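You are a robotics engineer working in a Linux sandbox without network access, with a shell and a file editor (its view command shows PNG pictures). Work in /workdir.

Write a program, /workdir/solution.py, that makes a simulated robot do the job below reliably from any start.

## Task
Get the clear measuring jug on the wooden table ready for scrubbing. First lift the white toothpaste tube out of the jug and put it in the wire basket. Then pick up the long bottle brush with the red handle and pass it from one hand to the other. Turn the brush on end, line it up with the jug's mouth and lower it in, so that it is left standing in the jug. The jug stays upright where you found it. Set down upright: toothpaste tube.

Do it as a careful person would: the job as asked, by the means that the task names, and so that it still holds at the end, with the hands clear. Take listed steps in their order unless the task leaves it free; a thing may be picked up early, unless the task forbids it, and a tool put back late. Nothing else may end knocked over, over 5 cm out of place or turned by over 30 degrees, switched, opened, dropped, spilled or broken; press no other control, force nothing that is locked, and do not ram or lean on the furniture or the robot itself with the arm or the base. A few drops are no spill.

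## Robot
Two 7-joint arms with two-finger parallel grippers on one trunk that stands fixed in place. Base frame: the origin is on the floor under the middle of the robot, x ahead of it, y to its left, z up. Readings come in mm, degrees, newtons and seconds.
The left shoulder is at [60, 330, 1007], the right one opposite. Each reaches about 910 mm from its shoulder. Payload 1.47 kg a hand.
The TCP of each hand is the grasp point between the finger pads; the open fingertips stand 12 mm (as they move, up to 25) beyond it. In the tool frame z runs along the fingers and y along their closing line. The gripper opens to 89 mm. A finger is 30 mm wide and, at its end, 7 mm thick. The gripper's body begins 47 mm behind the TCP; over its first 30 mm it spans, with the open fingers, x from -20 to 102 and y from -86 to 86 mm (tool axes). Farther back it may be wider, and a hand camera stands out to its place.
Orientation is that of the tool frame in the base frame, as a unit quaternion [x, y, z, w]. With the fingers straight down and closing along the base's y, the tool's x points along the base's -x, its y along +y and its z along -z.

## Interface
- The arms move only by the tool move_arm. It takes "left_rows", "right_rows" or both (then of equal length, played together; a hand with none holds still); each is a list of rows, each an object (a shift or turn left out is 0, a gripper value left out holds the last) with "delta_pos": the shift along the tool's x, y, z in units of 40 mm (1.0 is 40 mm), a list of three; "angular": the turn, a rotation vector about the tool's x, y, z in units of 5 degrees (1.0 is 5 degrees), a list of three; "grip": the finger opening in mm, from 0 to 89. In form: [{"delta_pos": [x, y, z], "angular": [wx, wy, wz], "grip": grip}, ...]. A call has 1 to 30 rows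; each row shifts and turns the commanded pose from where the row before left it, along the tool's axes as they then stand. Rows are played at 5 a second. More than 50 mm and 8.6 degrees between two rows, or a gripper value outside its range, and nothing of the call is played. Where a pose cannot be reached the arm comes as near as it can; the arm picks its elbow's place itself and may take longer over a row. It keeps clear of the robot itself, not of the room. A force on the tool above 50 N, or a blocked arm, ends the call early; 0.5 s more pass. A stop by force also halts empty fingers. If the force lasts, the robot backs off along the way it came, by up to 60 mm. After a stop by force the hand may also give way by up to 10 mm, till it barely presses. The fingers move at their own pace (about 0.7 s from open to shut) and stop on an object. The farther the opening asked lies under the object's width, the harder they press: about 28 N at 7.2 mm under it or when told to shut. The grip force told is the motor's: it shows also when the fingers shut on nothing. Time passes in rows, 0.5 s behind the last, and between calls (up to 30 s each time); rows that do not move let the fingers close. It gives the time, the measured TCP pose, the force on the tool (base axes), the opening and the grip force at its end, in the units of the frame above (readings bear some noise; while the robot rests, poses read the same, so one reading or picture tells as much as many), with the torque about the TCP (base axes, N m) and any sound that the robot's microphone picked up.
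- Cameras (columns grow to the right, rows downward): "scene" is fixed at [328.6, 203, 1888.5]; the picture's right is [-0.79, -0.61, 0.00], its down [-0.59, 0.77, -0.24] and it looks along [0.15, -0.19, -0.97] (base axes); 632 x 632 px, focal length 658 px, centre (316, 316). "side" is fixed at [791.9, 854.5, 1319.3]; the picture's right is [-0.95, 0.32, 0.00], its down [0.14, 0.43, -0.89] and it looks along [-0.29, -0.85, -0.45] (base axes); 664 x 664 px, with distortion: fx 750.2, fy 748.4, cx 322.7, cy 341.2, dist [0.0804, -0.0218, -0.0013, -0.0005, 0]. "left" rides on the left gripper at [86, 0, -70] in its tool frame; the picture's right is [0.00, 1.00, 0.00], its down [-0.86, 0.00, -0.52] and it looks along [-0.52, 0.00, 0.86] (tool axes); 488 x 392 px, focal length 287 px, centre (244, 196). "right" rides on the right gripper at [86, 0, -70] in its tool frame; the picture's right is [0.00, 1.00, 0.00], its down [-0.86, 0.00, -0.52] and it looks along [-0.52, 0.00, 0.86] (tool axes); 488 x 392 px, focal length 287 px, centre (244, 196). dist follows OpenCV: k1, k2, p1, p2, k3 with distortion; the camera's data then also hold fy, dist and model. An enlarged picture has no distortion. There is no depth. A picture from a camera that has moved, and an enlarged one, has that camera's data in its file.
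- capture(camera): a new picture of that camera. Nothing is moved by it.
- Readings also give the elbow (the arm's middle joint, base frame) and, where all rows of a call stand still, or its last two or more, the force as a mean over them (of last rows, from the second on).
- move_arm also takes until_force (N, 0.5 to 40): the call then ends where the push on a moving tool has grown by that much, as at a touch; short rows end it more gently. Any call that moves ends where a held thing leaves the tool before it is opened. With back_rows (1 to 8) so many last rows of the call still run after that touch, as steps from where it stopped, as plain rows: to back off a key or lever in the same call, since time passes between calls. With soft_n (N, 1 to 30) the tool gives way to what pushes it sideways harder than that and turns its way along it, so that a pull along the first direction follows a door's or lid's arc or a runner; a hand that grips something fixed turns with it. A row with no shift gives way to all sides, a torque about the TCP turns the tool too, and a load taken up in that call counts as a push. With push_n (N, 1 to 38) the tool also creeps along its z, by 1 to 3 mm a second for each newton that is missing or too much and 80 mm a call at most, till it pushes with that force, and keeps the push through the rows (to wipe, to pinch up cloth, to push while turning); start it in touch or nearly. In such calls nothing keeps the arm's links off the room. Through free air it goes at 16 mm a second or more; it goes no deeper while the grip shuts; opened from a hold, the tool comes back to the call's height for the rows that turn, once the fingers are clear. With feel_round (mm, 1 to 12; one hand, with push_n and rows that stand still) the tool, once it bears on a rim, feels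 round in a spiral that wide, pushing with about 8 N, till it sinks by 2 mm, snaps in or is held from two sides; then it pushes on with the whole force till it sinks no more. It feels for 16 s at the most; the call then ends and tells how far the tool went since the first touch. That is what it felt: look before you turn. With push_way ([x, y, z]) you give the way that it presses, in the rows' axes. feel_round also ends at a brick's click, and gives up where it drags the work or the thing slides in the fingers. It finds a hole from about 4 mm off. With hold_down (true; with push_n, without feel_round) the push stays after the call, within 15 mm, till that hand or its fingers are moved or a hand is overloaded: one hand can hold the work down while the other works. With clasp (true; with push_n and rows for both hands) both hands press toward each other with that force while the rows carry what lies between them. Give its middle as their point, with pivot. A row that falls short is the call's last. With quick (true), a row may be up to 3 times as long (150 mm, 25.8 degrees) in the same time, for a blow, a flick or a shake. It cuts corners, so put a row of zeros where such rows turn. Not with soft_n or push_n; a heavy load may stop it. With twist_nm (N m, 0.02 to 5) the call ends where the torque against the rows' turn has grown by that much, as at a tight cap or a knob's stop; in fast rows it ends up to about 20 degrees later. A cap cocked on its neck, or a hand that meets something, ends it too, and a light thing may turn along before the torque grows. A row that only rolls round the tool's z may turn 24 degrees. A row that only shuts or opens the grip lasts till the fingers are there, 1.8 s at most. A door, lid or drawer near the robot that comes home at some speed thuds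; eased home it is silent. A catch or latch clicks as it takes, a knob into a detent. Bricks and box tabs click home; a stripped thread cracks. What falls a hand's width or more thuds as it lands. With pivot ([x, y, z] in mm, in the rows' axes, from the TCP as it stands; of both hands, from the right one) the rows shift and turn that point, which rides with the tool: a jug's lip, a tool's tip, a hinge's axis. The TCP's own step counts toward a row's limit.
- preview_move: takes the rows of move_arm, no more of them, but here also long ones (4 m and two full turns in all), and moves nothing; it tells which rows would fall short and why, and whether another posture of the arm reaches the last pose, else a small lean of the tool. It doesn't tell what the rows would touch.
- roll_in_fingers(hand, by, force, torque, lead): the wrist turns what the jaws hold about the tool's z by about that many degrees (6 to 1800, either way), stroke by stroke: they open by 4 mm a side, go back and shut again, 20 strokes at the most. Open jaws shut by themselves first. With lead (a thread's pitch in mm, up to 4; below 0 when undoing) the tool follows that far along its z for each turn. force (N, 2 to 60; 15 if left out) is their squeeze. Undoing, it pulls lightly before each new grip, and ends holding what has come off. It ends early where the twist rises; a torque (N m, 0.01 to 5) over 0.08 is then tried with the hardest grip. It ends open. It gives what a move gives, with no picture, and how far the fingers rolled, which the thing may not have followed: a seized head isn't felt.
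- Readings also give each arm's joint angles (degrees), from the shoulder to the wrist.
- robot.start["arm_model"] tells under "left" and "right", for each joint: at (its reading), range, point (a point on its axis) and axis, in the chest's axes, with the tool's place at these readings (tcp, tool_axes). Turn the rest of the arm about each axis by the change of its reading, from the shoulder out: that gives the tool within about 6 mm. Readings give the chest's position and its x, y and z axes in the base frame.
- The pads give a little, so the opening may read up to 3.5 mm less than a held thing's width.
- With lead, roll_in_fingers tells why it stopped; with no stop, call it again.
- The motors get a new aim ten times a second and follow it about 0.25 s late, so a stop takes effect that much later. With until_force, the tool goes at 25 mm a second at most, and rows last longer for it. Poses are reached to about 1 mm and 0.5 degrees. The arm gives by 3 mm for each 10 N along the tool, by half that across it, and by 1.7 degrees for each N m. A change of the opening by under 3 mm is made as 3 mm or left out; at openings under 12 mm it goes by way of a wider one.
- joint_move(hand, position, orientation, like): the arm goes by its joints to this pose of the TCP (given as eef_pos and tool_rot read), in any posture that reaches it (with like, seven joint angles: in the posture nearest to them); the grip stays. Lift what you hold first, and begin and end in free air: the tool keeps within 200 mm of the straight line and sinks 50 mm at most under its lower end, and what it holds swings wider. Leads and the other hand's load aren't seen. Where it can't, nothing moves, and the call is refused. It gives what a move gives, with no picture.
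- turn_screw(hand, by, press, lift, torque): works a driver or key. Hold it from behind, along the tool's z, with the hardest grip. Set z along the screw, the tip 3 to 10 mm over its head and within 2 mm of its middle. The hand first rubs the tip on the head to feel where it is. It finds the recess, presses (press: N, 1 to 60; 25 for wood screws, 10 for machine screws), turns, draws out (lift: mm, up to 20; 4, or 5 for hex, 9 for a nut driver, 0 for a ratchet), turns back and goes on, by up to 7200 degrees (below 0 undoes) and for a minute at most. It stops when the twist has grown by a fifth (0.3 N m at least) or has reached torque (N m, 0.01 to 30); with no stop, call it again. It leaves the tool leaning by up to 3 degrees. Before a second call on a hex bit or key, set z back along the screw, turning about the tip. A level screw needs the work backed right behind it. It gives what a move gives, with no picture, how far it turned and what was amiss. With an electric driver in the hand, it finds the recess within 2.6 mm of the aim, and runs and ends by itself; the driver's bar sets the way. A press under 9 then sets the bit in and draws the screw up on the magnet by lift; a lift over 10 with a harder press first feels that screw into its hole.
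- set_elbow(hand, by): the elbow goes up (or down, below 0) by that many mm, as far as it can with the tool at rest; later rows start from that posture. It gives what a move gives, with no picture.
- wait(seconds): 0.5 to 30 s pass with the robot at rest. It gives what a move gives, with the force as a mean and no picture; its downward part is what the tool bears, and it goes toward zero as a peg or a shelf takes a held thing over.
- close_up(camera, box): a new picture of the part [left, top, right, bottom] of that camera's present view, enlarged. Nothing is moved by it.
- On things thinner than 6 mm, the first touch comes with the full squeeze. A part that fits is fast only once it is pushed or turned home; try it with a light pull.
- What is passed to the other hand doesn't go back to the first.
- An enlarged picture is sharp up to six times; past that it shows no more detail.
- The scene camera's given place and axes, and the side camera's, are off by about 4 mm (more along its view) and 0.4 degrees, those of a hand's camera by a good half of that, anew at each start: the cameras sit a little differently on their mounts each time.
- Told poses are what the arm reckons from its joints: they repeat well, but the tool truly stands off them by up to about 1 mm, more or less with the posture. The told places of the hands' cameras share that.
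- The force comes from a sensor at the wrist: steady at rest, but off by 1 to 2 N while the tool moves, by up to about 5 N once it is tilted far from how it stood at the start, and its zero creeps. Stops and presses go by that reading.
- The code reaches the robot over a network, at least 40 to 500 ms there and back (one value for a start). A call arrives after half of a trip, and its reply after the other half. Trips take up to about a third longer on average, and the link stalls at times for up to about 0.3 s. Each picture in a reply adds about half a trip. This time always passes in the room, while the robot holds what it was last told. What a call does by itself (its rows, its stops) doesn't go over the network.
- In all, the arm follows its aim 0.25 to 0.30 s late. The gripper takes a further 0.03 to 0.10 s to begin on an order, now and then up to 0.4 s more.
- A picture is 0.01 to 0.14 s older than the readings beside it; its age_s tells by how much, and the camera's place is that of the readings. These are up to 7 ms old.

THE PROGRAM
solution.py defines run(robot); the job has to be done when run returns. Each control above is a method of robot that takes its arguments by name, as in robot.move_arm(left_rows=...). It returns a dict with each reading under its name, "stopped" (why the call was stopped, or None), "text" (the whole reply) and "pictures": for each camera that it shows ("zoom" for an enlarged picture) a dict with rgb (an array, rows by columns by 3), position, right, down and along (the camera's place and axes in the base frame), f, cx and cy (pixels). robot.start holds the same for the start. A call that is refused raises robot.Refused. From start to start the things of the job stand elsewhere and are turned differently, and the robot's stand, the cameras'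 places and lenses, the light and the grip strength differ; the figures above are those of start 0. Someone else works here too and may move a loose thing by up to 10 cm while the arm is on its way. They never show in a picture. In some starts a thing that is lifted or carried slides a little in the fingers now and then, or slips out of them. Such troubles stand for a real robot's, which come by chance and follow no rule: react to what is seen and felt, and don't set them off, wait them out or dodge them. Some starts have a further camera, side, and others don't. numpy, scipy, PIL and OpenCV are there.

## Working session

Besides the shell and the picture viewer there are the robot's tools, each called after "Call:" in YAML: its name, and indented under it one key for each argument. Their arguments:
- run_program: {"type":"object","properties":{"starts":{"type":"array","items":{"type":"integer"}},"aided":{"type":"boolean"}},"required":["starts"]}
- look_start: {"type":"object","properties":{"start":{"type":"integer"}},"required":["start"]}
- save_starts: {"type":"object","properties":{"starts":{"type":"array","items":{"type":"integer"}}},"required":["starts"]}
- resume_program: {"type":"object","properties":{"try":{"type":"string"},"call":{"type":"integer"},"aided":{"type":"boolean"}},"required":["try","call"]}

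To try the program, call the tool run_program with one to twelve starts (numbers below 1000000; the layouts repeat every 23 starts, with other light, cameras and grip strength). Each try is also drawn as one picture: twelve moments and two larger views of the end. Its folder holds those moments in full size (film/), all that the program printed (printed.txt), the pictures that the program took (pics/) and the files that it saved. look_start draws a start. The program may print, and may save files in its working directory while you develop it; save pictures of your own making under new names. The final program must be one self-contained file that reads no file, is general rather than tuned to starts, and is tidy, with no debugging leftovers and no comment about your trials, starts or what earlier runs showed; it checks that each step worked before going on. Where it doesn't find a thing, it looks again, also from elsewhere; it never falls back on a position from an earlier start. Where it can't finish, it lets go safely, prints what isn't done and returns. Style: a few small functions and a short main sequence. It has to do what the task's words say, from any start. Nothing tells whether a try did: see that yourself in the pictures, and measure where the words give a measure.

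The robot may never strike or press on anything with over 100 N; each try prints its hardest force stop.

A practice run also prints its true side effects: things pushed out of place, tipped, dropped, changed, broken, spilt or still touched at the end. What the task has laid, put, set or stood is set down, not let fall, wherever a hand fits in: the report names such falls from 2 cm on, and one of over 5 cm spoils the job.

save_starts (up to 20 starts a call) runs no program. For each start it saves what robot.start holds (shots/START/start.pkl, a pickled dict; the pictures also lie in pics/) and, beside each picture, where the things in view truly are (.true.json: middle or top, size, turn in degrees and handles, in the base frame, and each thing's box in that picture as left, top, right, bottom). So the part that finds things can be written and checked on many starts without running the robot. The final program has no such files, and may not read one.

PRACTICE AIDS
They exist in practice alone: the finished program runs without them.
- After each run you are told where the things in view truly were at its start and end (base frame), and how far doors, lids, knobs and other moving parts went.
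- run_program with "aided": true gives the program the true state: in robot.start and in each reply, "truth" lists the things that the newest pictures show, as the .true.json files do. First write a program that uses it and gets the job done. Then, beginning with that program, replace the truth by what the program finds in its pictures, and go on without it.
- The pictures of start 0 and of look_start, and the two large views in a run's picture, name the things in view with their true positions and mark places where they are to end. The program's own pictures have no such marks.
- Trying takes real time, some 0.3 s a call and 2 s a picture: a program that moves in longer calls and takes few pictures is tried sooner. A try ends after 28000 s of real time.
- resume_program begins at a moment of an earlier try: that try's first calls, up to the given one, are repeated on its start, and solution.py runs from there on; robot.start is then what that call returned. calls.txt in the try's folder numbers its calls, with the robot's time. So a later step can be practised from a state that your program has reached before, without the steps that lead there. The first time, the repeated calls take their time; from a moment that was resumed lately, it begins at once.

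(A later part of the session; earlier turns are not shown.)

```bash
cd /workdir; cat > tab.py <<'E'
import pickle,json,glob,sys,os
import numpy as np
for s in sorted(int(x) for x in os.listdir('shots')):
    st=pickle.load(open(f'shots/{s}/start.pkl','rb'))
    T={}
    for f in glob.glob(f'shots/{s}/pics/*.true.json'):
        for t in json.load(open(f))['things']: T[t['name']]=t
    print(s,list(st['pictures']),'chest',st['chest position'],'L',st['left_eef_pos'],'R',st['right_eef_pos'], 'scene',st['pictures']['scene']['position'],st['pictures']['scene']['f'],st['pictures']['scene']['rgb'].shape, st['pictures']['left']['f'],st['pictures']['left']['rgb'].shape)
    for n,t in T.items():
        print('    ',n,{k:v for k,v in t.items() if k not in('name','box')})
E
python3 tab.py
```

```text
0 ['scene', 'right', 'left', 'side'] chest [0.1, 0.0, 1007.0] L [348.3, 178.7, 1158.4] R [379.0, -96.5, 1181.6] scene [ 328.6  203.  1888.5] 658.3 (632, 632, 3) 286.7 (392, 488, 3)
     toothpaste tube {'centre': [730.0, 131.0, 836.0], 'size': [56.0, 36.0, 165.0], 'yaw': -90.0, 'tilt': 0, 'foot_top_z': [754.0, 919.0]}
     basket {'top': [506.0, -288.0, 755.0], 'size': [260.0, 180.0], 'yaw': 84.0}
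     bottle brush {'centre': [576.0, 270.0, 782.0], 'size': [328.0, 58.0, 65.0], 'yaw': 105.0, 'tilt': 0, 'foot_top_z': [750.0, 815.0], 'handles': [[603.0, 161.0, 763.0]]}
     measuring jug {'centre': [730.0, 116.0, 822.0], 'size': [173.0, 120.0, 145.0], 'yaw': -90.0, 'tilt': 0, 'foot_top_z': [750.0, 895.0], 'handles': [[730.0, 36.0, 830.0]]}
     wire basket {'centre': [506.0, -288.0, 825.0], 'size': [300.0, 220.0, 150.0], 'yaw': 84.0, 'tilt': 0, 'foot_top_z': [750.0, 900.0]}
1 ['scene', 'right', 'left', 'side'] chest [0.0, 0.2, 1006.8] L [367.9, 134.1, 1135.0] R [352.4, -170.3, 1215.2] scene [ 354.3 -446.5 2255.7] 868.2 (632, 632, 3) 286.7 (392, 488, 3)
     toothpaste tube {'centre': [680.0, -5.0, 836.0], 'size': [56.0, 36.0, 165.0], 'yaw': -90.0, 'tilt': 0, 'foot_top_z': [754.0, 919.0]}
     basket {'top': [566.0, -420.0, 755.0], 'size': [260.0, 180.0], 'yaw': 103.0}
     bottle brush {'centre': [609.0, 288.0, 782.0], 'size': [328.0, 58.0, 65.0], 'yaw': -175.0, 'tilt': 0, 'foot_top_z': [750.0, 815.0], 'handles': [[721.0, 295.0, 763.0]]}
     measuring jug {'centre': [680.0, -20.0, 822.0], 'size': [173.0, 120.0, 145.0], 'yaw': -90.0, 'tilt': 0, 'foot_top_z': [750.0, 895.0], 'handles': [[680.0, -100.0, 830.0]]}
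2 ['scene', 'right', 'left', 'side'] chest [-0.0, 0.1, 1007.1] L [363.1, 146.9, 1191.5] R [373.6, -117.4, 1197.6] scene [ 381.2   89.3 1853.8] 757.5 (632, 632, 3) 286.7 (392, 488, 3)
     toothpaste tube {'centre': [730.0, 119.0, 836.0], 'size': [56.0, 36.0, 165.0], 'yaw': -90.0, 'tilt': 0, 'foot_top_z': [754.0, 919.0]}
     basket {'top': [536.0, -222.0, 755.0], 'size': [260.0, 180.0], 'yaw': -171.0}
     bottle brush {'centre': [514.0, 156.0, 782.0], 'size': [328.0, 58.0, 65.0], 'yaw': 82.0, 'tilt': 0, 'foot_top_z': [750.0, 815.0], 'handles': [[496.0, 45.0, 763.0]]}
     measuring jug {'centre': [730.0, 104.0, 822.0], 'size': [173.0, 120.0, 145.0], 'yaw': -90.0, 'tilt': 0, 'foot_top_z': [750.0, 895.0], 'handles': [[730.0, 24.0, 830.0]]}
     wire basket {'centre': [536.0, -222.0, 825.0], 'size': [300.0, 220.0, 150.0], 'yaw': -171.0, 'tilt': 0, 'foot_top_z': [750.0, 900.0]}
3 ['scene', 'right', 'left', 'side'] chest [-0.1, 0.2, 1006.8] L [339.0, 195.8, 1135.7] R [384.1, -77.5, 1187.7] scene [ 481.3 -215.4 1866.8] 714.5 (632, 632, 3) 286.7 (392, 488, 3)
     toothpaste tube {'centre': [730.0, 133.0, 836.0], 'size': [56.0, 36.0, 165.0], 'yaw': -90.0, 'tilt': 0, 'foot_top_z': [754.0, 919.0]}
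     basket {'top': [573.0, -214.0, 755.0], 'size': [260.0, 180.0], 'yaw': -84.0}
     bottle brush {'centre': [658.0, 334.0, 782.0], 'size': [328.0, 58.0, 65.0], 'yaw': -27.0, 'tilt': 0, 'foot_top_z': [750.0, 815.0], 'handles': [[559.0, 387.0, 763.0]]}
     measuring jug {'centre': [730.0, 118.0, 822.0], 'size': [173.0, 120.0, 145.0], 'yaw': -90.0, 'tilt': 0, 'foot_top_z': [750.0, 895.0], 'handles': [[730.0, 38.0, 830.0]]}
4 ['scene', 'right', 'left', 'side'] chest [0.0, 0.1, 1006.9] L [360.8, 152.5, 1152.8] R [361.8, -149.8, 1131.2] scene [ 546.6   50.7 1930.1] 688.7 (632, 632, 3) 286.7 (392, 488, 3)
     toothpaste tube {'centre': [780.0, 93.0, 836.0], 'size': [56.0, 36.0, 165.0], 'yaw': -90.0, 'tilt': 0, 'foot_top_z': [754.0, 919.0]}
     basket {'top': [593.0, -296.0, 755.0], 'size': [260.0, 180.0], 'yaw': -160.0}
     bottle brush {'centre': [557.0, 207.0, 782.0], 'size': [328.0, 58.0, 65.0], 'yaw': 100.0, 'tilt': 0, 'foot_top_z': [750.0, 815.0], 'handles': [[574.0, 96.0, 763.0]]}
     measuring jug {'centre': [780.0, 78.0, 822.0], 'size': [173.0, 120.0, 145.0], 'yaw': -90.0, 'tilt': 0, 'foot_top_z': [750.0, 895.0], 'handles': [[780.0, -2.0, 830.0]]}
     wire basket {'centre': [593.0, -296.0, 825.0], 'size': [300.0, 220.0, 150.0], 'yaw': -160.0, 'tilt': 0, 'foot_top_z': [750.0, 900.0]}
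5 ['scene', 'right', 'left', 'side'] chest [0.1, 0.1, 1007.1] L [357.2, 159.7, 1148.1] R [358.1, -157.9, 1159.8] scene [ 356.6 -297.3 1827.9] 685.3 (632, 632, 3) 286.7 (392, 488, 3)
     toothpaste tube {'centre': [780.0, 96.0, 836.0], 'size': [56.0, 36.0, 165.0], 'yaw': -90.0, 'tilt': 0, 'foot_top_z': [754.0, 919.0]}
     basket {'top': [595.0, -286.0, 755.0], 'size': [260.0, 180.0], 'yaw': 64.0}
     bottle brush {'centre': [608.0, 226.0, 782.0], 'size': [328.0, 58.0, 65.0], 'yaw': 174.0, 'tilt': 0, 'foot_top_z': [750.0, 815.0], 'handles': [[719.0, 211.0, 763.0]]}
     measuring jug {'centre': [780.0, 81.0, 822.0], 'size': [173.0, 120.0, 145.0], 'yaw': -90.0, 'tilt': 0, 'foot_top_z': [750.0, 895.0], 'handles': [[780.0, 1.0, 830.0]]}
     wire basket {'centre': [595.0, -286.0, 825.0], 'size': [300.0, 220.0, 150.0], 'yaw': 64.0, 'tilt': 0, 'foot_top_z': [750.0, 900.0]}
6 ['scene', 'right', 'left', 'side'] chest [0.0, 0.0, 1006.9] L [359.5, 155.0, 1139.2] R [363.4, -145.9, 1110.5] scene [ 354.5 -404.4 1867.8] 670.4 (632, 632, 3) 286.7 (392, 488, 3)
     toothpaste tube {'centre': [730.0, 108.0, 836.0], 'size': [56.0, 36.0, 165.0], 'yaw': -90.0, 'tilt': 0, 'foot_top_z': [754.0, 919.0]}
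     basket {'top': [582.0, -380.0, 755.0], 'size': [260.0, 180.0], 'yaw': 9.0}
     bottle brush {'centre': [513.0, 145.0, 782.0], 'size': [328.0, 58.0, 65.0], 'yaw': 122.0, 'tilt': 0, 'foot_top_z': [750.0, 815.0], 'handles': [[570.0, 48.0, 763.0]]}
     measuring jug {'centre': [730.0, 93.0, 822.0], 'size': [173.0, 120.0, 145.0], 'yaw': -90.0, 'tilt': 0, 'foot_top_z': [750.0, 895.0], 'handles': [[730.0, 13.0, 830.0]]}
     wire basket {'centre': [582.0, -380.0, 825.0], 'size': [300.0, 220.0, 150.0], 'yaw': 9.0, 'tilt': 0, 'foot_top_z': [750.0, 900.0]}
7 ['scene', 'right', 'left', 'side'] chest [0.1, 0.1, 1007.0] L [329.1, 212.4, 1143.8] R [380.0, -94.4, 1157.3] scene [ 380.5 -138.9 1796.3] 786.4 (632, 632, 3) 286.7 (392, 488, 3)
     toothpaste tube {'centre': [730.0, 130.0, 836.0], 'size': [56.0, 36.0, 165.0], 'yaw': -90.0, 'tilt': 0, 'foot_top_z': [754.0, 919.0]}
     basket {'top': [573.0, -114.0, 755.0], 'size': [260.0, 180.0], 'yaw': -178.0}
     bottle brush {'centre': [569.0, 223.0, 782.0], 'size': [328.0, 58.0, 65.0], 'yaw': -99.0, 'tilt': 0, 'foot_top_z': [750.0, 815.0], 'handles': [[589.0, 334.0, 763.0]]}
     measuring jug {'centre': [730.0, 115.0, 822.0], 'size': [173.0, 120.0, 145.0], 'yaw': -90.0, 'tilt': 0, 'foot_top_z': [750.0, 895.0], 'handles': [[730.0, 35.0, 830.0]]}
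     wire basket {'centre': [573.0, -114.0, 825.0], 'size': [300.0, 220.0, 150.0], 'yaw': -178.0, 'tilt': 0, 'foot_top_z': [750.0, 900.0]}
8 ['scene', 'right', 'left', 'side'] chest [0.3, -0.0, 1007.0] L [366.7, 137.5, 1155.5] R [366.7, -137.1, 1123.7] scene [ 292.2  444.5 2177.4] 868.2 (632, 632, 3) 286.7 (392, 488, 3)
     toothpaste tube {'centre': [730.0, 2.0, 836.0], 'size': [56.0, 36.0, 165.0], 'yaw': -90.0, 'tilt': 0, 'foot_top_z': [754.0, 919.0]}
     basket {'top': [506.0, -266.0, 755.0], 'size': [260.0, 180.0], 'yaw': 94.0}
     bottle brush {'centre': [475.0, 255.0, 782.0], 'size': [328.0, 58.0, 65.0], 'yaw': -100.0, 'tilt': 0, 'foot_top_z': [750.0, 815.0], 'handles': [[497.0, 365.0, 763.0]]}
     measuring jug {'centre': [730.0, -13.0, 822.0], 'size': [173.0, 120.0, 145.0], 'yaw': -90.0, 'tilt': 0, 'foot_top_z': [750.0, 895.0], 'handles': [[730.0, -93.0, 830.0]]}
     wire basket {'centre': [506.0, -266.0, 825.0], 'size': [300.0, 220.0, 150.0], 'yaw': 94.0, 'tilt': 0, 'foot_top_z': [750.0, 900.0]}
9 ['scene', 'right', 'left', 'side'] chest [-0.2, -0.1, 1007.1] L [346.4, 182.5, 1202.6] R [348.0, -179.7, 1120.3] scene [ 368.  -131.4 1914.7] 809.2 (632, 632, 3) 286.7 (392, 488, 3)
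     toothpaste tube {'centre': [780.0, 71.0, 836.0], 'size': [56.0, 36.0, 165.0], 'yaw': -90.0, 'tilt': 0, 'foot_top_z': [754.0, 919.0]}
     basket {'top': [620.0, -336.0, 755.0], 'size': [260.0, 180.0], 'yaw': -107.0}
     bottle brush {'centre': [620.0, 190.0, 782.0], 'size': [328.0, 58.0, 65.0], 'yaw': 89.0, 'tilt': 0, 'foot_top_z': [750.0, 815.0], 'handles': [[615.0, 78.0, 763.0]]}
     measuring jug {'centre': [780.0, 56.0, 822.0], 'size': [173.0, 120.0, 145.0], 'yaw': -90.0, 'tilt': 0, 'foot_top_z': [750.0, 895.0], 'handles': [[780.0, -24.0, 830.0]]}
     wire basket {'centre': [620.0, -336.0, 825.0], 'size': [300.0, 220.0, 150.0], 'yaw': -107.0, 'tilt': 0, 'foot_top_z': [750.0, 900.0]}
10 ['scene', 'right', 'left', 'side'] chest [-0.1, 0.1, 1007.0] L [350.2, 175.3, 1163.1] R [377.1, -105.3, 1190.0] scene [ 426.1  122.9 1854.7] 623.3 (632, 632, 3) 286.7 (392, 488, 3)
     toothpaste tube {'centre': [730.0, 74.0, 836.0], 'size': [56.0, 36.0, 165.0], 'yaw': -90.0, 'tilt': 0, 'foot_top_z': [754.0, 919.0]}
     basket {'top': [509.0, -226.0, 755.0], 'size': [260.0, 180.0], 'yaw': 82.0}
     bottle brush {'centre': [466.0, 155.0, 782.0], 'size': [328.0, 58.0, 65.0], 'yaw': -94.0, 'tilt': 0, 'foot_top_z': [750.0, 815.0], 'handles': [[477.0, 267.0, 763.0]]}
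     measuring jug {'centre': [730.0, 59.0, 822.0], 'size': [173.0, 120.0, 145.0], 'yaw': -90.0, 'tilt': 0, 'foot_top_z': [750.0, 895.0], 'handles': [[730.0, -21.0, 830.0]]}
     wire basket {'centre': [509.0, -226.0, 825.0], 'size': [300.0, 220.0, 150.0], 'yaw': 82.0, 'tilt': 0, 'foot_top_z': [750.0, 900.0]}
11 ['scene', 'right', 'left', 'side'] chest [-0.1, 0.3, 1007.1] L [359.6, 154.7, 1197.1] R [362.8, -147.0, 1165.1] scene [ 407.7  -73.4 2000.3] 672.4 (632, 632, 3) 286.7 (392, 488, 3)
     toothpaste tube {'centre': [730.0, 9.0, 836.0], 'size': [56.0, 36.0, 165.0], 'yaw': -90.0, 'tilt': 0, 'foot_top_z': [754.0, 919.0]}
     basket {'top': [583.0, -437.0, 755.0], 'size': [260.0, 180.0], 'yaw': 157.0}
     bottle brush {'centre': [524.0, 228.0, 782.0], 'size': [328.0, 58.0, 65.0], 'yaw': 48.0, 'tilt': 0, 'foot_top_z': [750.0, 815.0], 'handles': [[447.0, 146.0, 763.0]]}
     measuring jug {'centre': [730.0, -6.0, 822.0], 'size': [173.0, 120.0, 145.0], 'yaw': -90.0, 'tilt': 0, 'foot_top_z': [750.0, 895.0], 'handles': [[730.0, -86.0, 830.0]]}
12 ['scene', 'right', 'left', 'side'] chest [0.1, 0.2, 1007.1] L [363.8, 145.4, 1193.1] R [356.6, -160.7, 1165.9] scene [ 457.3 -423.9 1891.9] 664.8 (632, 632, 3) 286.7 (392, 488, 3)
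     toothpaste tube {'centre': [730.0, 93.0, 836.0], 'size': [56.0, 36.0, 165.0], 'yaw': -90.0, 'tilt': 0, 'foot_top_z': [754.0, 919.0]}
     basket {'top': [572.0, -363.0, 755.0], 'size': [260.0, 180.0], 'yaw': -38.0}
     bottle brush {'centre': [575.0, 143.0, 782.0], 'size': [328.0, 58.0, 65.0], 'yaw': -88.0, 'tilt': 0, 'foot_top_z': [750.0, 815.0], 'handles': [[574.0, 255.0, 763.0]]}
     measuring jug {'centre': [730.0, 78.0, 822.0], 'size': [173.0, 120.0, 145.0], 'yaw': -90.0, 'tilt': 0, 'foot_top_z': [750.0, 895.0], 'handles': [[730.0, -2.0, 830.0]]}
13 ['scene', 'right', 'left', 'side'] chest [0.2, 0.0, 1007.1] L [338.5, 198.3, 1138.6] R [317.1, -44.5, 1182.1] scene [1045.6   17.5 2122.5] 868.2 (632, 632, 3) 286.7 (392, 488, 3)
     toothpaste tube {'centre': [730.0, 185.0, 836.0], 'size': [56.0, 36.0, 165.0], 'yaw': -90.0, 'tilt': 0, 'foot_top_z': [754.0, 919.0]}
     basket {'top': [535.0, -164.0, 755.0], 'size': [260.0, 180.0], 'yaw': -126.0}
     bottle brush {'centre': [592.0, 326.0, 782.0], 'size': [328.0, 58.0, 65.0], 'yaw': -177.0, 'tilt': 0, 'foot_top_z': [750.0, 815.0], 'handles': [[704.0, 329.0, 763.0]]}
     measuring jug {'centre': [730.0, 170.0, 822.0], 'size': [173.0, 120.0, 145.0], 'yaw': -90.0, 'tilt': 0, 'foot_top_z': [750.0, 895.0], 'handles': [[730.0, 90.0, 830.0]]}
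14 ['scene', 'right', 'left', 'side'] chest [0.3, 0.2, 1006.9] L [340.8, 192.7, 1215.0] R [377.3, -104.1, 1127.9] scene [ 261.1  -59.6 1884.4] 744.4 (632, 632, 3) 286.7 (392, 488, 3)
     toothpaste tube {'centre': [730.0, 93.0, 836.0], 'size': [56.0, 36.0, 165.0], 'yaw': -90.0, 'tilt': 0, 'foot_top_z': [754.0, 919.0]}
     basket {'top': [653.0, -263.0, 755.0], 'size': [260.0, 180.0], 'yaw': 93.0}
     bottle brush {'centre': [560.0, 198.0, 782.0], 'size': [328.0, 58.0, 65.0], 'yaw': 85.0, 'tilt': 0, 'foot_top_z': [750.0, 815.0], 'handles': [[546.0, 86.0, 763.0]]}
     measuring jug {'centre': [730.0, 78.0, 822.0], 'size': [173.0, 120.0, 145.0], 'yaw': -90.0, 'tilt': 0, 'foot_top_z': [750.0, 895.0], 'handles': [[730.0, -2.0, 830.0]]}
15 ['scene', 'right', 'left', 'side'] chest [-0.1, -0.0, 1006.9] L [347.0, 181.7, 1200.2] R [379.9, -95.0, 1171.3] scene [ 4.004e+02 -3.000e-01  1.830e+03] 736.3 (632, 632, 3) 286.7 (392, 488, 3)
     toothpaste tube {'centre': [730.0, 58.0, 836.0], 'size': [56.0, 36.0, 165.0], 'yaw': -90.0, 'tilt': 0, 'foot_top_z': [754.0, 919.0]}
     basket {'top': [551.0, -227.0, 755.0], 'size': [260.0, 180.0], 'yaw': -1.0}
     bottle brush {'centre': [683.0, 281.0, 782.0], 'size': [328.0, 58.0, 65.0], 'yaw': -10.0, 'tilt': 0, 'foot_top_z': [750.0, 815.0], 'handles': [[573.0, 304.0, 763.0]]}
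     measuring jug {'centre': [730.0, 43.0, 822.0], 'size': [173.0, 120.0, 145.0], 'yaw': -90.0, 'tilt': 0, 'foot_top_z': [750.0, 895.0], 'handles': [[730.0, -37.0, 830.0]]}
     wire basket {'centre': [551.0, -227.0, 825.0], 'size': [300.0, 220.0, 150.0], 'yaw': -1.0, 'tilt': 0, 'foot_top_z': [750.0, 900.0]}
16 ['scene', 'right', 'left', 'side'] chest [0.1, 0.1, 1007.0] L [359.5, 155.2, 1189.4] R [363.7, -144.2, 1117.9] scene [ 351.1  233.7 1953.5] 761.2 (632, 632, 3) 286.7 (392, 488, 3)
     toothpaste tube {'centre': [730.0, 32.0, 836.0], 'size': [56.0, 36.0, 165.0], 'yaw': -90.0, 'tilt': 0, 'foot_top_z': [754.0, 919.0]}
     basket {'top': [601.0, -350.0, 755.0], 'size': [260.0, 180.0], 'yaw': 179.0}
     bottle brush {'centre': [622.0, 354.0, 782.0], 'size': [328.0, 58.0, 65.0], 'yaw': 81.0, 'tilt': 0, 'foot_top_z': [750.0, 815.0], 'handles': [[601.0, 244.0, 763.0]]}
     measuring jug {'centre': [730.0, 17.0, 822.0], 'size': [173.0, 120.0, 145.0], 'yaw': -90.0, 'tilt': 0, 'foot_top_z': [750.0, 895.0], 'handles': [[730.0, -63.0, 830.0]]}
     wire basket {'centre': [601.0, -350.0, 825.0], 'size': [300.0, 220.0, 150.0], 'yaw': 179.0, 'tilt': 0, 'foot_top_z': [750.0, 900.0]}
17 ['scene', 'right', 'left', 'side'] chest [0.0, -0.1, 1006.9] L [352.3, 171.4, 1188.4] R [350.9, -173.6, 1198.2] scene [ 450.5  -18.1 1962. ] 716.4 (632, 632, 3) 286.7 (392, 488, 3)
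     toothpaste tube {'centre': [780.0, -13.0, 836.0], 'size': [56.0, 36.0, 165.0], 'yaw': -90.0, 'tilt': 0, 'foot_top_z': [754.0, 919.0]}
     basket {'top': [650.0, -402.0, 755.0], 'size': [260.0, 180.0], 'yaw': 8.0}
     bottle brush {'centre': [677.0, 269.0, 782.0], 'size': [328.0, 58.0, 65.0], 'yaw': 27.0, 'tilt': 0, 'foot_top_z': [750.0, 815.0], 'handles': [[575.0, 221.0, 763.0]]}
     measuring jug {'centre': [780.0, -28.0, 822.0], 'size': [173.0, 120.0, 145.0], 'yaw': -90.0, 'tilt': 0, 'foot_top_z': [750.0, 895.0], 'handles': [[780.0, -108.0, 830.0]]}
18 ['scene', 'right', 'left', 'side'] chest [-0.1, 0.0, 1007.0] L [321.0, 225.2, 1187.2] R [379.0, -99.2, 1165.9] scene [1026.8  269.7 2238.8] 820.5 (632, 632, 3) 286.7 (392, 488, 3)
     toothpaste tube {'centre': [730.0, 123.0, 836.0], 'size': [56.0, 36.0, 165.0], 'yaw': -90.0, 'tilt': 0, 'foot_top_z': [754.0, 919.0]}
     basket {'top': [577.0, -270.0, 755.0], 'size': [260.0, 180.0], 'yaw': 116.0}
     bottle brush {'centre': [590.0, 357.0, 782.0], 'size': [328.0, 58.0, 65.0], 'yaw': 81.0, 'tilt': 0, 'foot_top_z': [750.0, 815.0], 'handles': [[569.0, 247.0, 763.0]]}
     measuring jug {'centre': [730.0, 108.0, 822.0], 'size': [173.0, 120.0, 145.0], 'yaw': -90.0, 'tilt': 0, 'foot_top_z': [750.0, 895.0], 'handles': [[730.0, 28.0, 830.0]]}
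     wire basket {'centre': [577.0, -270.0, 825.0], 'size': [300.0, 220.0, 150.0], 'yaw': 116.0, 'tilt': 0, 'foot_top_z': [750.0, 900.0]}
19 ['scene', 'right', 'left', 'side'] chest [-0.1, -0.1, 1007.0] L [333.4, 204.0, 1188.0] R [363.1, -146.6, 1147.6] scene [ 459.  -345.7 1868.5] 671.6 (632, 632, 3) 286.7 (392, 488, 3)
     toothpaste tube {'centre': [730.0, 132.0, 836.0], 'size': [56.0, 36.0, 165.0], 'yaw': -90.0, 'tilt': 0, 'foot_top_z': [754.0, 919.0]}
     basket {'top': [558.0, -243.0, 755.0], 'size': [260.0, 180.0], 'yaw': -135.0}
     bottle brush {'centre': [507.0, 210.0, 782.0], 'size': [328.0, 58.0, 65.0], 'yaw': 78.0, 'tilt': 0, 'foot_top_z': [750.0, 815.0], 'handles': [[481.0, 101.0, 763.0]]}
     measuring jug {'centre': [730.0, 117.0, 822.0], 'size': [173.0, 120.0, 145.0], 'yaw': -90.0, 'tilt': 0, 'foot_top_z': [750.0, 895.0], 'handles': [[730.0, 37.0, 830.0]]}
     wire basket {'centre': [558.0, -243.0, 825.0], 'size': [300.0, 220.0, 150.0], 'yaw': -135.0, 'tilt': 0, 'foot_top_z': [750.0, 900.0]}
20 ['scene', 'right', 'left', 'side'] chest [0.0, -0.1, 1007.1] L [346.0, 183.2, 1193.2] R [364.7, -142.6, 1211.2] scene [ 405.1 -133.3 1953.9] 789.5 (632, 632, 3) 286.7 (392, 488, 3)
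     toothpaste tube {'centre': [780.0, 26.0, 836.0], 'size': [56.0, 36.0, 165.0], 'yaw': -90.0, 'tilt': 0, 'foot_top_z': [754.0, 919.0]}
     basket {'top': [582.0, -309.0, 755.0], 'size': [260.0, 180.0], 'yaw': 15.0}
     bottle brush {'centre': [612.0, 358.0, 782.0], 'size': [328.0, 58.0, 65.0], 'yaw': 82.0, 'tilt': 0, 'foot_top_z': [750.0, 815.0], 'handles': [[593.0, 247.0, 763.0]]}
     measuring jug {'centre': [780.0, 11.0, 822.0], 'size': [173.0, 120.0, 145.0], 'yaw': -90.0, 'tilt': 0, 'foot_top_z': [750.0, 895.0], 'handles': [[780.0, -69.0, 830.0]]}
21 ['scene', 'right', 'left', 'side'] chest [-0.1, -0.1, 1007.0] L [348.2, 178.5, 1137.5] R [371.8, -123.4, 1173.4] scene [ 490.2  -19.9 1919.3] 719.5 (632, 632, 3) 286.7 (392, 488, 3)
     toothpaste tube {'centre': [780.0, 97.0, 836.0], 'size': [56.0, 36.0, 165.0], 'yaw': -90.0, 'tilt': 0, 'foot_top_z': [754.0, 919.0]}
     basket {'top': [582.0, -205.0, 755.0], 'size': [260.0, 180.0], 'yaw': 16.0}
     bottle brush {'centre': [577.0, 353.0, 782.0], 'size': [328.0, 58.0, 65.0], 'yaw': -135.0, 'tilt': 0, 'foot_top_z': [750.0, 815.0], 'handles': [[658.0, 430.0, 763.0]]}
     measuring jug {'centre': [780.0, 82.0, 822.0], 'size': [173.0, 120.0, 145.0], 'yaw': -90.0, 'tilt': 0, 'foot_top_z': [750.0, 895.0], 'handles': [[780.0, 2.0, 830.0]]}
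     wire basket {'centre': [582.0, -205.0, 825.0], 'size': [300.0, 220.0, 150.0], 'yaw': 16.0, 'tilt': 0, 'foot_top_z': [750.0, 900.0]}
22 ['scene', 'right', 'left', 'side'] chest [-0.1, 0.1, 1007.0] L [366.6, 137.9, 1209.2] R [367.6, -134.2, 1157.4] scene [ 307.4 -335.9 2198.2] 868.2 (632, 632, 3) 286.7 (392, 488, 3)
     toothpaste tube {'centre': [780.0, 43.0, 836.0], 'size': [56.0, 36.0, 165.0], 'yaw': -90.0, 'tilt': 0, 'foot_top_z': [754.0, 919.0]}
     basket {'top': [590.0, -290.0, 755.0], 'size': [260.0, 180.0], 'yaw': -58.0}
     bottle brush {'centre': [694.0, 224.0, 782.0], 'size': [328.0, 58.0, 65.0], 'yaw': -24.0, 'tilt': 0, 'foot_top_z': [750.0, 815.0], 'handles': [[593.0, 272.0, 763.0]]}
     measuring jug {'centre': [780.0, 28.0, 822.0], 'size': [173.0, 120.0, 145.0], 'yaw': -90.0, 'tilt': 0, 'foot_top_z': [750.0, 895.0], 'handles': [[780.0, -52.0, 830.0]]}
     wire basket {'centre': [590.0, -290.0, 825.0], 'size': [300.0, 220.0, 150.0], 'yaw': -58.0, 'tilt': 0, 'foot_top_z': [750.0, 900.0]}
23 ['scene', 'right', 'left', 'side'] chest [0.1, 0.1, 1007.0] L [351.4, 171.6, 1162.0] R [377.7, -103.5, 1151.5] scene [1017.9  121.6 2188.9] 866.3 (632, 632, 3) 286.7 (392, 488, 3)
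     toothpaste tube {'centre': [730.0, 131.0, 836.0], 'size': [56.0, 36.0, 165.0], 'yaw': -90.0, 'tilt': 0, 'foot_top_z': [754.0, 919.0]}
     basket {'top': [506.0, -288.0, 755.0], 'size': [260.0, 180.0], 'yaw': 84.0}
     bottle brush {'centre': [576.0, 270.0, 782.0], 'size': [328.0, 58.0, 65.0], 'yaw': 105.0, 'tilt': 0, 'foot_top_z': [750.0, 815.0], 'handles': [[603.0, 161.0, 763.0]]}
     measuring jug {'centre': [730.0, 116.0, 822.0], 'size': [173.0, 120.0, 145.0], 'yaw': -90.0, 'tilt': 0, 'foot_top_z': [750.0, 895.0], 'handles': [[730.0, 36.0, 830.0]]}
     wire basket {'centre': [506.0, -288.0, 825.0], 'size': [300.0, 220.0, 150.0], 'yaw': 84.0, 'tilt': 0, 'foot_top_z': [750.0, 900.0]}
24 ['scene', 'right', 'left', 'side'] chest [-0.1, 0.0, 1007.0] L [359.0, 157.6, 1169.5] R [358.8, -156.0, 1181.6] scene [ 418.2 -439.  1898.1] 649.7 (632, 632, 3) 286.7 (392, 488, 3)
     toothpaste tube {'centre': [680.0, -5.0, 836.0], 'size': [56.0, 36.0, 165.0], 'yaw': -90.0, 'tilt': 0, 'foot_top_z': [754.0, 919.0]}
     basket {'top': [566.0, -420.0, 755.0], 'size': [260.0, 180.0], 'yaw': 103.0}
     bottle brush {'centre': [609.0, 288.0, 782.0], 'size': [328.0, 58.0, 65.0], 'yaw': -175.0, 'tilt': 0, 'foot_top_z': [750.0, 815.0], 'handles': [[721.0, 295.0, 763.0]]}
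     measuring jug {'centre': [680.0, -20.0, 822.0], 'size': [173.0, 120.0, 145.0], 'yaw': -90.0, 'tilt': 0, 'foot_top_z': [750.0, 895.0], 'handles': [[680.0, -100.0, 830.0]]}
25 ['scene', 'right', 'left', 'side'] chest [0.1, -0.0, 1007.1] L [352.6, 170.5, 1210.9] R [368.7, -134.8, 1116.1] scene [ 518.9 -187.2 1851.5] 781.1 (632, 632, 3) 286.7 (392, 488, 3)
     toothpaste tube {'centre': [730.0, 119.0, 836.0], 'size': [56.0, 36.0, 165.0], 'yaw': -90.0, 'tilt': 0, 'foot_top_z': [754.0, 919.0]}
     basket {'top': [536.0, -222.0, 755.0], 'size': [260.0, 180.0], 'yaw': -171.0}
     bottle brush {'centre': [514.0, 156.0, 782.0], 'size': [328.0, 58.0, 65.0], 'yaw': 82.0, 'tilt': 0, 'foot_top_z': [750.0, 815.0], 'handles': [[496.0, 45.0, 763.0]]}
     measuring jug {'centre': [730.0, 104.0, 822.0], 'size': [173.0, 120.0, 145.0], 'yaw': -90.0, 'tilt': 0, 'foot_top_z': [750.0, 895.0], 'handles': [[730.0, 24.0, 830.0]]}
     wire basket {'centre': [536.0, -222.0, 825.0], 'size': [300.0, 220.0, 150.0], 'yaw': -171.0, 'tilt': 0, 'foot_top_z': [750.0, 900.0]}
26 ['scene', 'right', 'left', 'side'] chest [0.2, -0.0, 1007.0] L [344.1, 186.9, 1168.1] R [371.6, -123.3, 1209.5] scene [ 366.8  267.  1853.2] 732.1 (632, 632, 3) 286.7 (392, 488, 3)
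     toothpaste tube {'centre': [730.0, 133.0, 836.0], 'size': [56.0, 36.0, 165.0], 'yaw': -90.0, 'tilt': 0, 'foot_top_z': [754.0, 919.0]}
     basket {'top': [573.0, -214.0, 755.0], 'size': [260.0, 180.0], 'yaw': -84.0}
     bottle brush {'centre': [658.0, 334.0, 782.0], 'size': [328.0, 58.0, 65.0], 'yaw': -27.0, 'tilt': 0, 'foot_top_z': [750.0, 815.0], 'handles': [[559.0, 387.0, 763.0]]}
     measuring jug {'centre': [730.0, 118.0, 822.0], 'size': [173.0, 120.0, 145.0], 'yaw': -90.0, 'tilt': 0, 'foot_top_z': [750.0, 895.0], 'handles': [[730.0, 38.0, 830.0]]}
27 ['scene', 'right', 'left', 'side'] chest [0.1, -0.0, 1007.1] L [360.3, 152.8, 1114.4] R [360.3, -153.0, 1174.0] scene [ 303.5 -122.7 1888.5] 696.4 (632, 632, 3) 286.7 (392, 488, 3)
     toothpaste tube {'centre': [780.0, 93.0, 836.0], 'size': [56.0, 36.0, 165.0], 'yaw': -90.0, 'tilt': 0, 'foot_top_z': [754.0, 919.0]}
     basket {'top': [593.0, -296.0, 755.0], 'size': [260.0, 180.0], 'yaw': -160.0}
     bottle brush {'centre': [557.0, 207.0, 782.0], 'size': [328.0, 58.0, 65.0], 'yaw': 100.0, 'tilt': 0, 'foot_top_z': [750.0, 815.0], 'handles': [[574.0, 96.0, 763.0]]}
     measuring jug {'centre': [780.0, 78.0, 822.0], 'size': [173.0, 120.0, 145.0], 'yaw': -90.0, 'tilt': 0, 'foot_top_z': [750.0, 895.0], 'handles': [[780.0, -2.0, 830.0]]}
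28 ['scene', 'right', 'left', 'side'] chest [0.1, 0.0, 1006.9] L [360.5, 152.8, 1212.5] R [370.2, -127.6, 1204.7] scene [ 536.1 -158.3 1881.8] 708.8 (632, 632, 3) 286.7 (392, 488, 3)
     toothpaste tube {'centre': [780.0, 96.0, 836.0], 'size': [56.0, 36.0, 165.0], 'yaw': -90.0, 'tilt': 0, 'foot_top_z': [754.0, 919.0]}
     basket {'top': [595.0, -286.0, 755.0], 'size': [260.0, 180.0], 'yaw': 64.0}
     bottle brush {'centre': [608.0, 226.0, 782.0], 'size': [328.0, 58.0, 65.0], 'yaw': 174.0, 'tilt': 0, 'foot_top_z': [750.0, 815.0], 'handles': [[719.0, 211.0, 763.0]]}
     measuring jug {'centre': [780.0, 81.0, 822.0], 'size': [173.0, 120.0, 145.0], 'yaw': -90.0, 'tilt': 0, 'foot_top_z': [750.0, 895.0], 'handles': [[780.0, 1.0, 830.0]]}
29 ['scene', 'right', 'left', 'side'] chest [0.0, -0.1, 1007.1] L [356.3, 162.9, 1155.0] R [370.9, -124.5, 1169.0] scene [ 427.3  105.  1910.1] 693.8 (632, 632, 3) 286.7 (392, 488, 3)
     toothpaste tube {'centre': [730.0, 108.0, 836.0], 'size': [56.0, 36.0, 165.0], 'yaw': -90.0, 'tilt': 0, 'foot_top_z': [754.0, 919.0]}
     basket {'top': [582.0, -380.0, 755.0], 'size': [260.0, 180.0], 'yaw': 9.0}
     bottle brush {'centre': [513.0, 145.0, 782.0], 'size': [328.0, 58.0, 65.0], 'yaw': 122.0, 'tilt': 0, 'foot_top_z': [750.0, 815.0], 'handles': [[570.0, 48.0, 763.0]]}
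     measuring jug {'centre': [730.0, 93.0, 822.0], 'size': [173.0, 120.0, 145.0], 'yaw': -90.0, 'tilt': 0, 'foot_top_z': [750.0, 895.0], 'handles': [[730.0, 13.0, 830.0]]}
30 ['scene', 'right', 'left', 'side'] chest [-0.1, 0.0, 1007.1] L [345.5, 184.1, 1193.2] R [385.0, -72.5, 1204.9] scene [ 509.8  344.4 1807.4] 813.5 (632, 632, 3) 286.7 (392, 488, 3)
     toothpaste tube {'centre': [730.0, 130.0, 836.0], 'size': [56.0, 36.0, 165.0], 'yaw': -90.0, 'tilt': 0, 'foot_top_z': [754.0, 919.0]}
     basket {'top': [573.0, -114.0, 755.0], 'size': [260.0, 180.0], 'yaw': -178.0}
     bottle brush {'centre': [569.0, 223.0, 782.0], 'size': [328.0, 58.0, 65.0], 'yaw': -99.0, 'tilt': 0, 'foot_top_z': [750.0, 815.0], 'handles': [[589.0, 333.0, 763.0]]}
     measuring jug {'centre': [730.0, 115.0, 822.0], 'size': [173.0, 120.0, 145.0], 'yaw': -90.0, 'tilt': 0, 'foot_top_z': [750.0, 895.0], 'handles': [[730.0, 35.0, 830.0]]}
     wire basket {'centre': [573.0, -114.0, 825.0], 'size': [300.0, 220.0, 150.0], 'yaw': -178.0, 'tilt': 0, 'foot_top_z': [750.0, 900.0]}
31 ['scene', 'right', 'left', 'side'] chest [0.1, 0.1, 1007.0] L [367.4, 134.4, 1124.9] R [367.2, -135.8, 1186.1] scene [ 306.5   90.9 1897. ] 656.9 (632, 632, 3) 286.7 (392, 488, 3)
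     toothpaste tube {'centre': [730.0, 2.0, 836.0], 'size': [56.0, 36.0, 165.0], 'yaw': -90.0, 'tilt': 0, 'foot_top_z': [754.0, 919.0]}
     basket {'top': [506.0, -266.0, 755.0], 'size': [260.0, 180.0], 'yaw': 94.0}
     bottle brush {'centre': [475.0, 255.0, 782.0], 'size': [328.0, 58.0, 65.0], 'yaw': -100.0, 'tilt': 0, 'foot_top_z': [750.0, 815.0], 'handles': [[497.0, 365.0, 763.0]]}
     measuring jug {'centre': [730.0, -13.0, 822.0], 'size': [173.0, 120.0, 145.0], 'yaw': -90.0, 'tilt': 0, 'foot_top_z': [750.0, 895.0], 'handles': [[730.0, -93.0, 830.0]]}
     wire basket {'centre': [506.0, -266.0, 825.0], 'size': [300.0, 220.0, 150.0], 'yaw': 94.0, 'tilt': 0, 'foot_top_z': [750.0, 900.0]}
```

```bash
cd /workdir; cat > mont.py <<'E'
import sys,cv2,numpy as np
def mont(files,cols,out,scale=1.0,labels=None):
    ims=[cv2.imread(f) if isinstance(f,str) else f for f in files]
    h=max(i.shape[0] for i in ims);w=max(i.shape[1] for i in ims)
    rows=(len(ims)+cols-1)//cols
    M=np.zeros((rows*h,cols*w,3),np.uint8)
    for k,i in enumerate(ims):
        i=i.copy()
        lab=labels[k] if labels else (files[k][-28:] if isinstance(files[k],str) else str(k))
        cv2.putText(i,str(lab),(4,16),0,0.5,(0,255,255),1)
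        M[k//cols*h:k//cols*h+i.shape[0],k%cols*w:k%cols*w+i.shape[1]]=i
    if scale!=1: M=cv2.resize(M,None,fx=scale,fy=scale,interpolation=cv2.INTER_AREA if scale<1 else cv2.INTER_CUBIC)
    cv2.imwrite(out,M)
if __name__=='__main__':
    mont(sys.argv[4:],int(sys.argv[2]),sys.argv[1],float(sys.argv[3]))
E
mkdir -p v; python3 mont.py v/a.png 4 0.75 $(for i in 0 1 2 3 4 5 6 7 8 9 10 11; do echo shots/$i/pics/000_scene.png; done); python3 mont.py v/b.png 4 0.75 $(for i in 12 13 14 15 16 17 18 19 20 21 22 23; do echo shots/$i/pics/000_scene.png; done)
```

```text
(no output)
```

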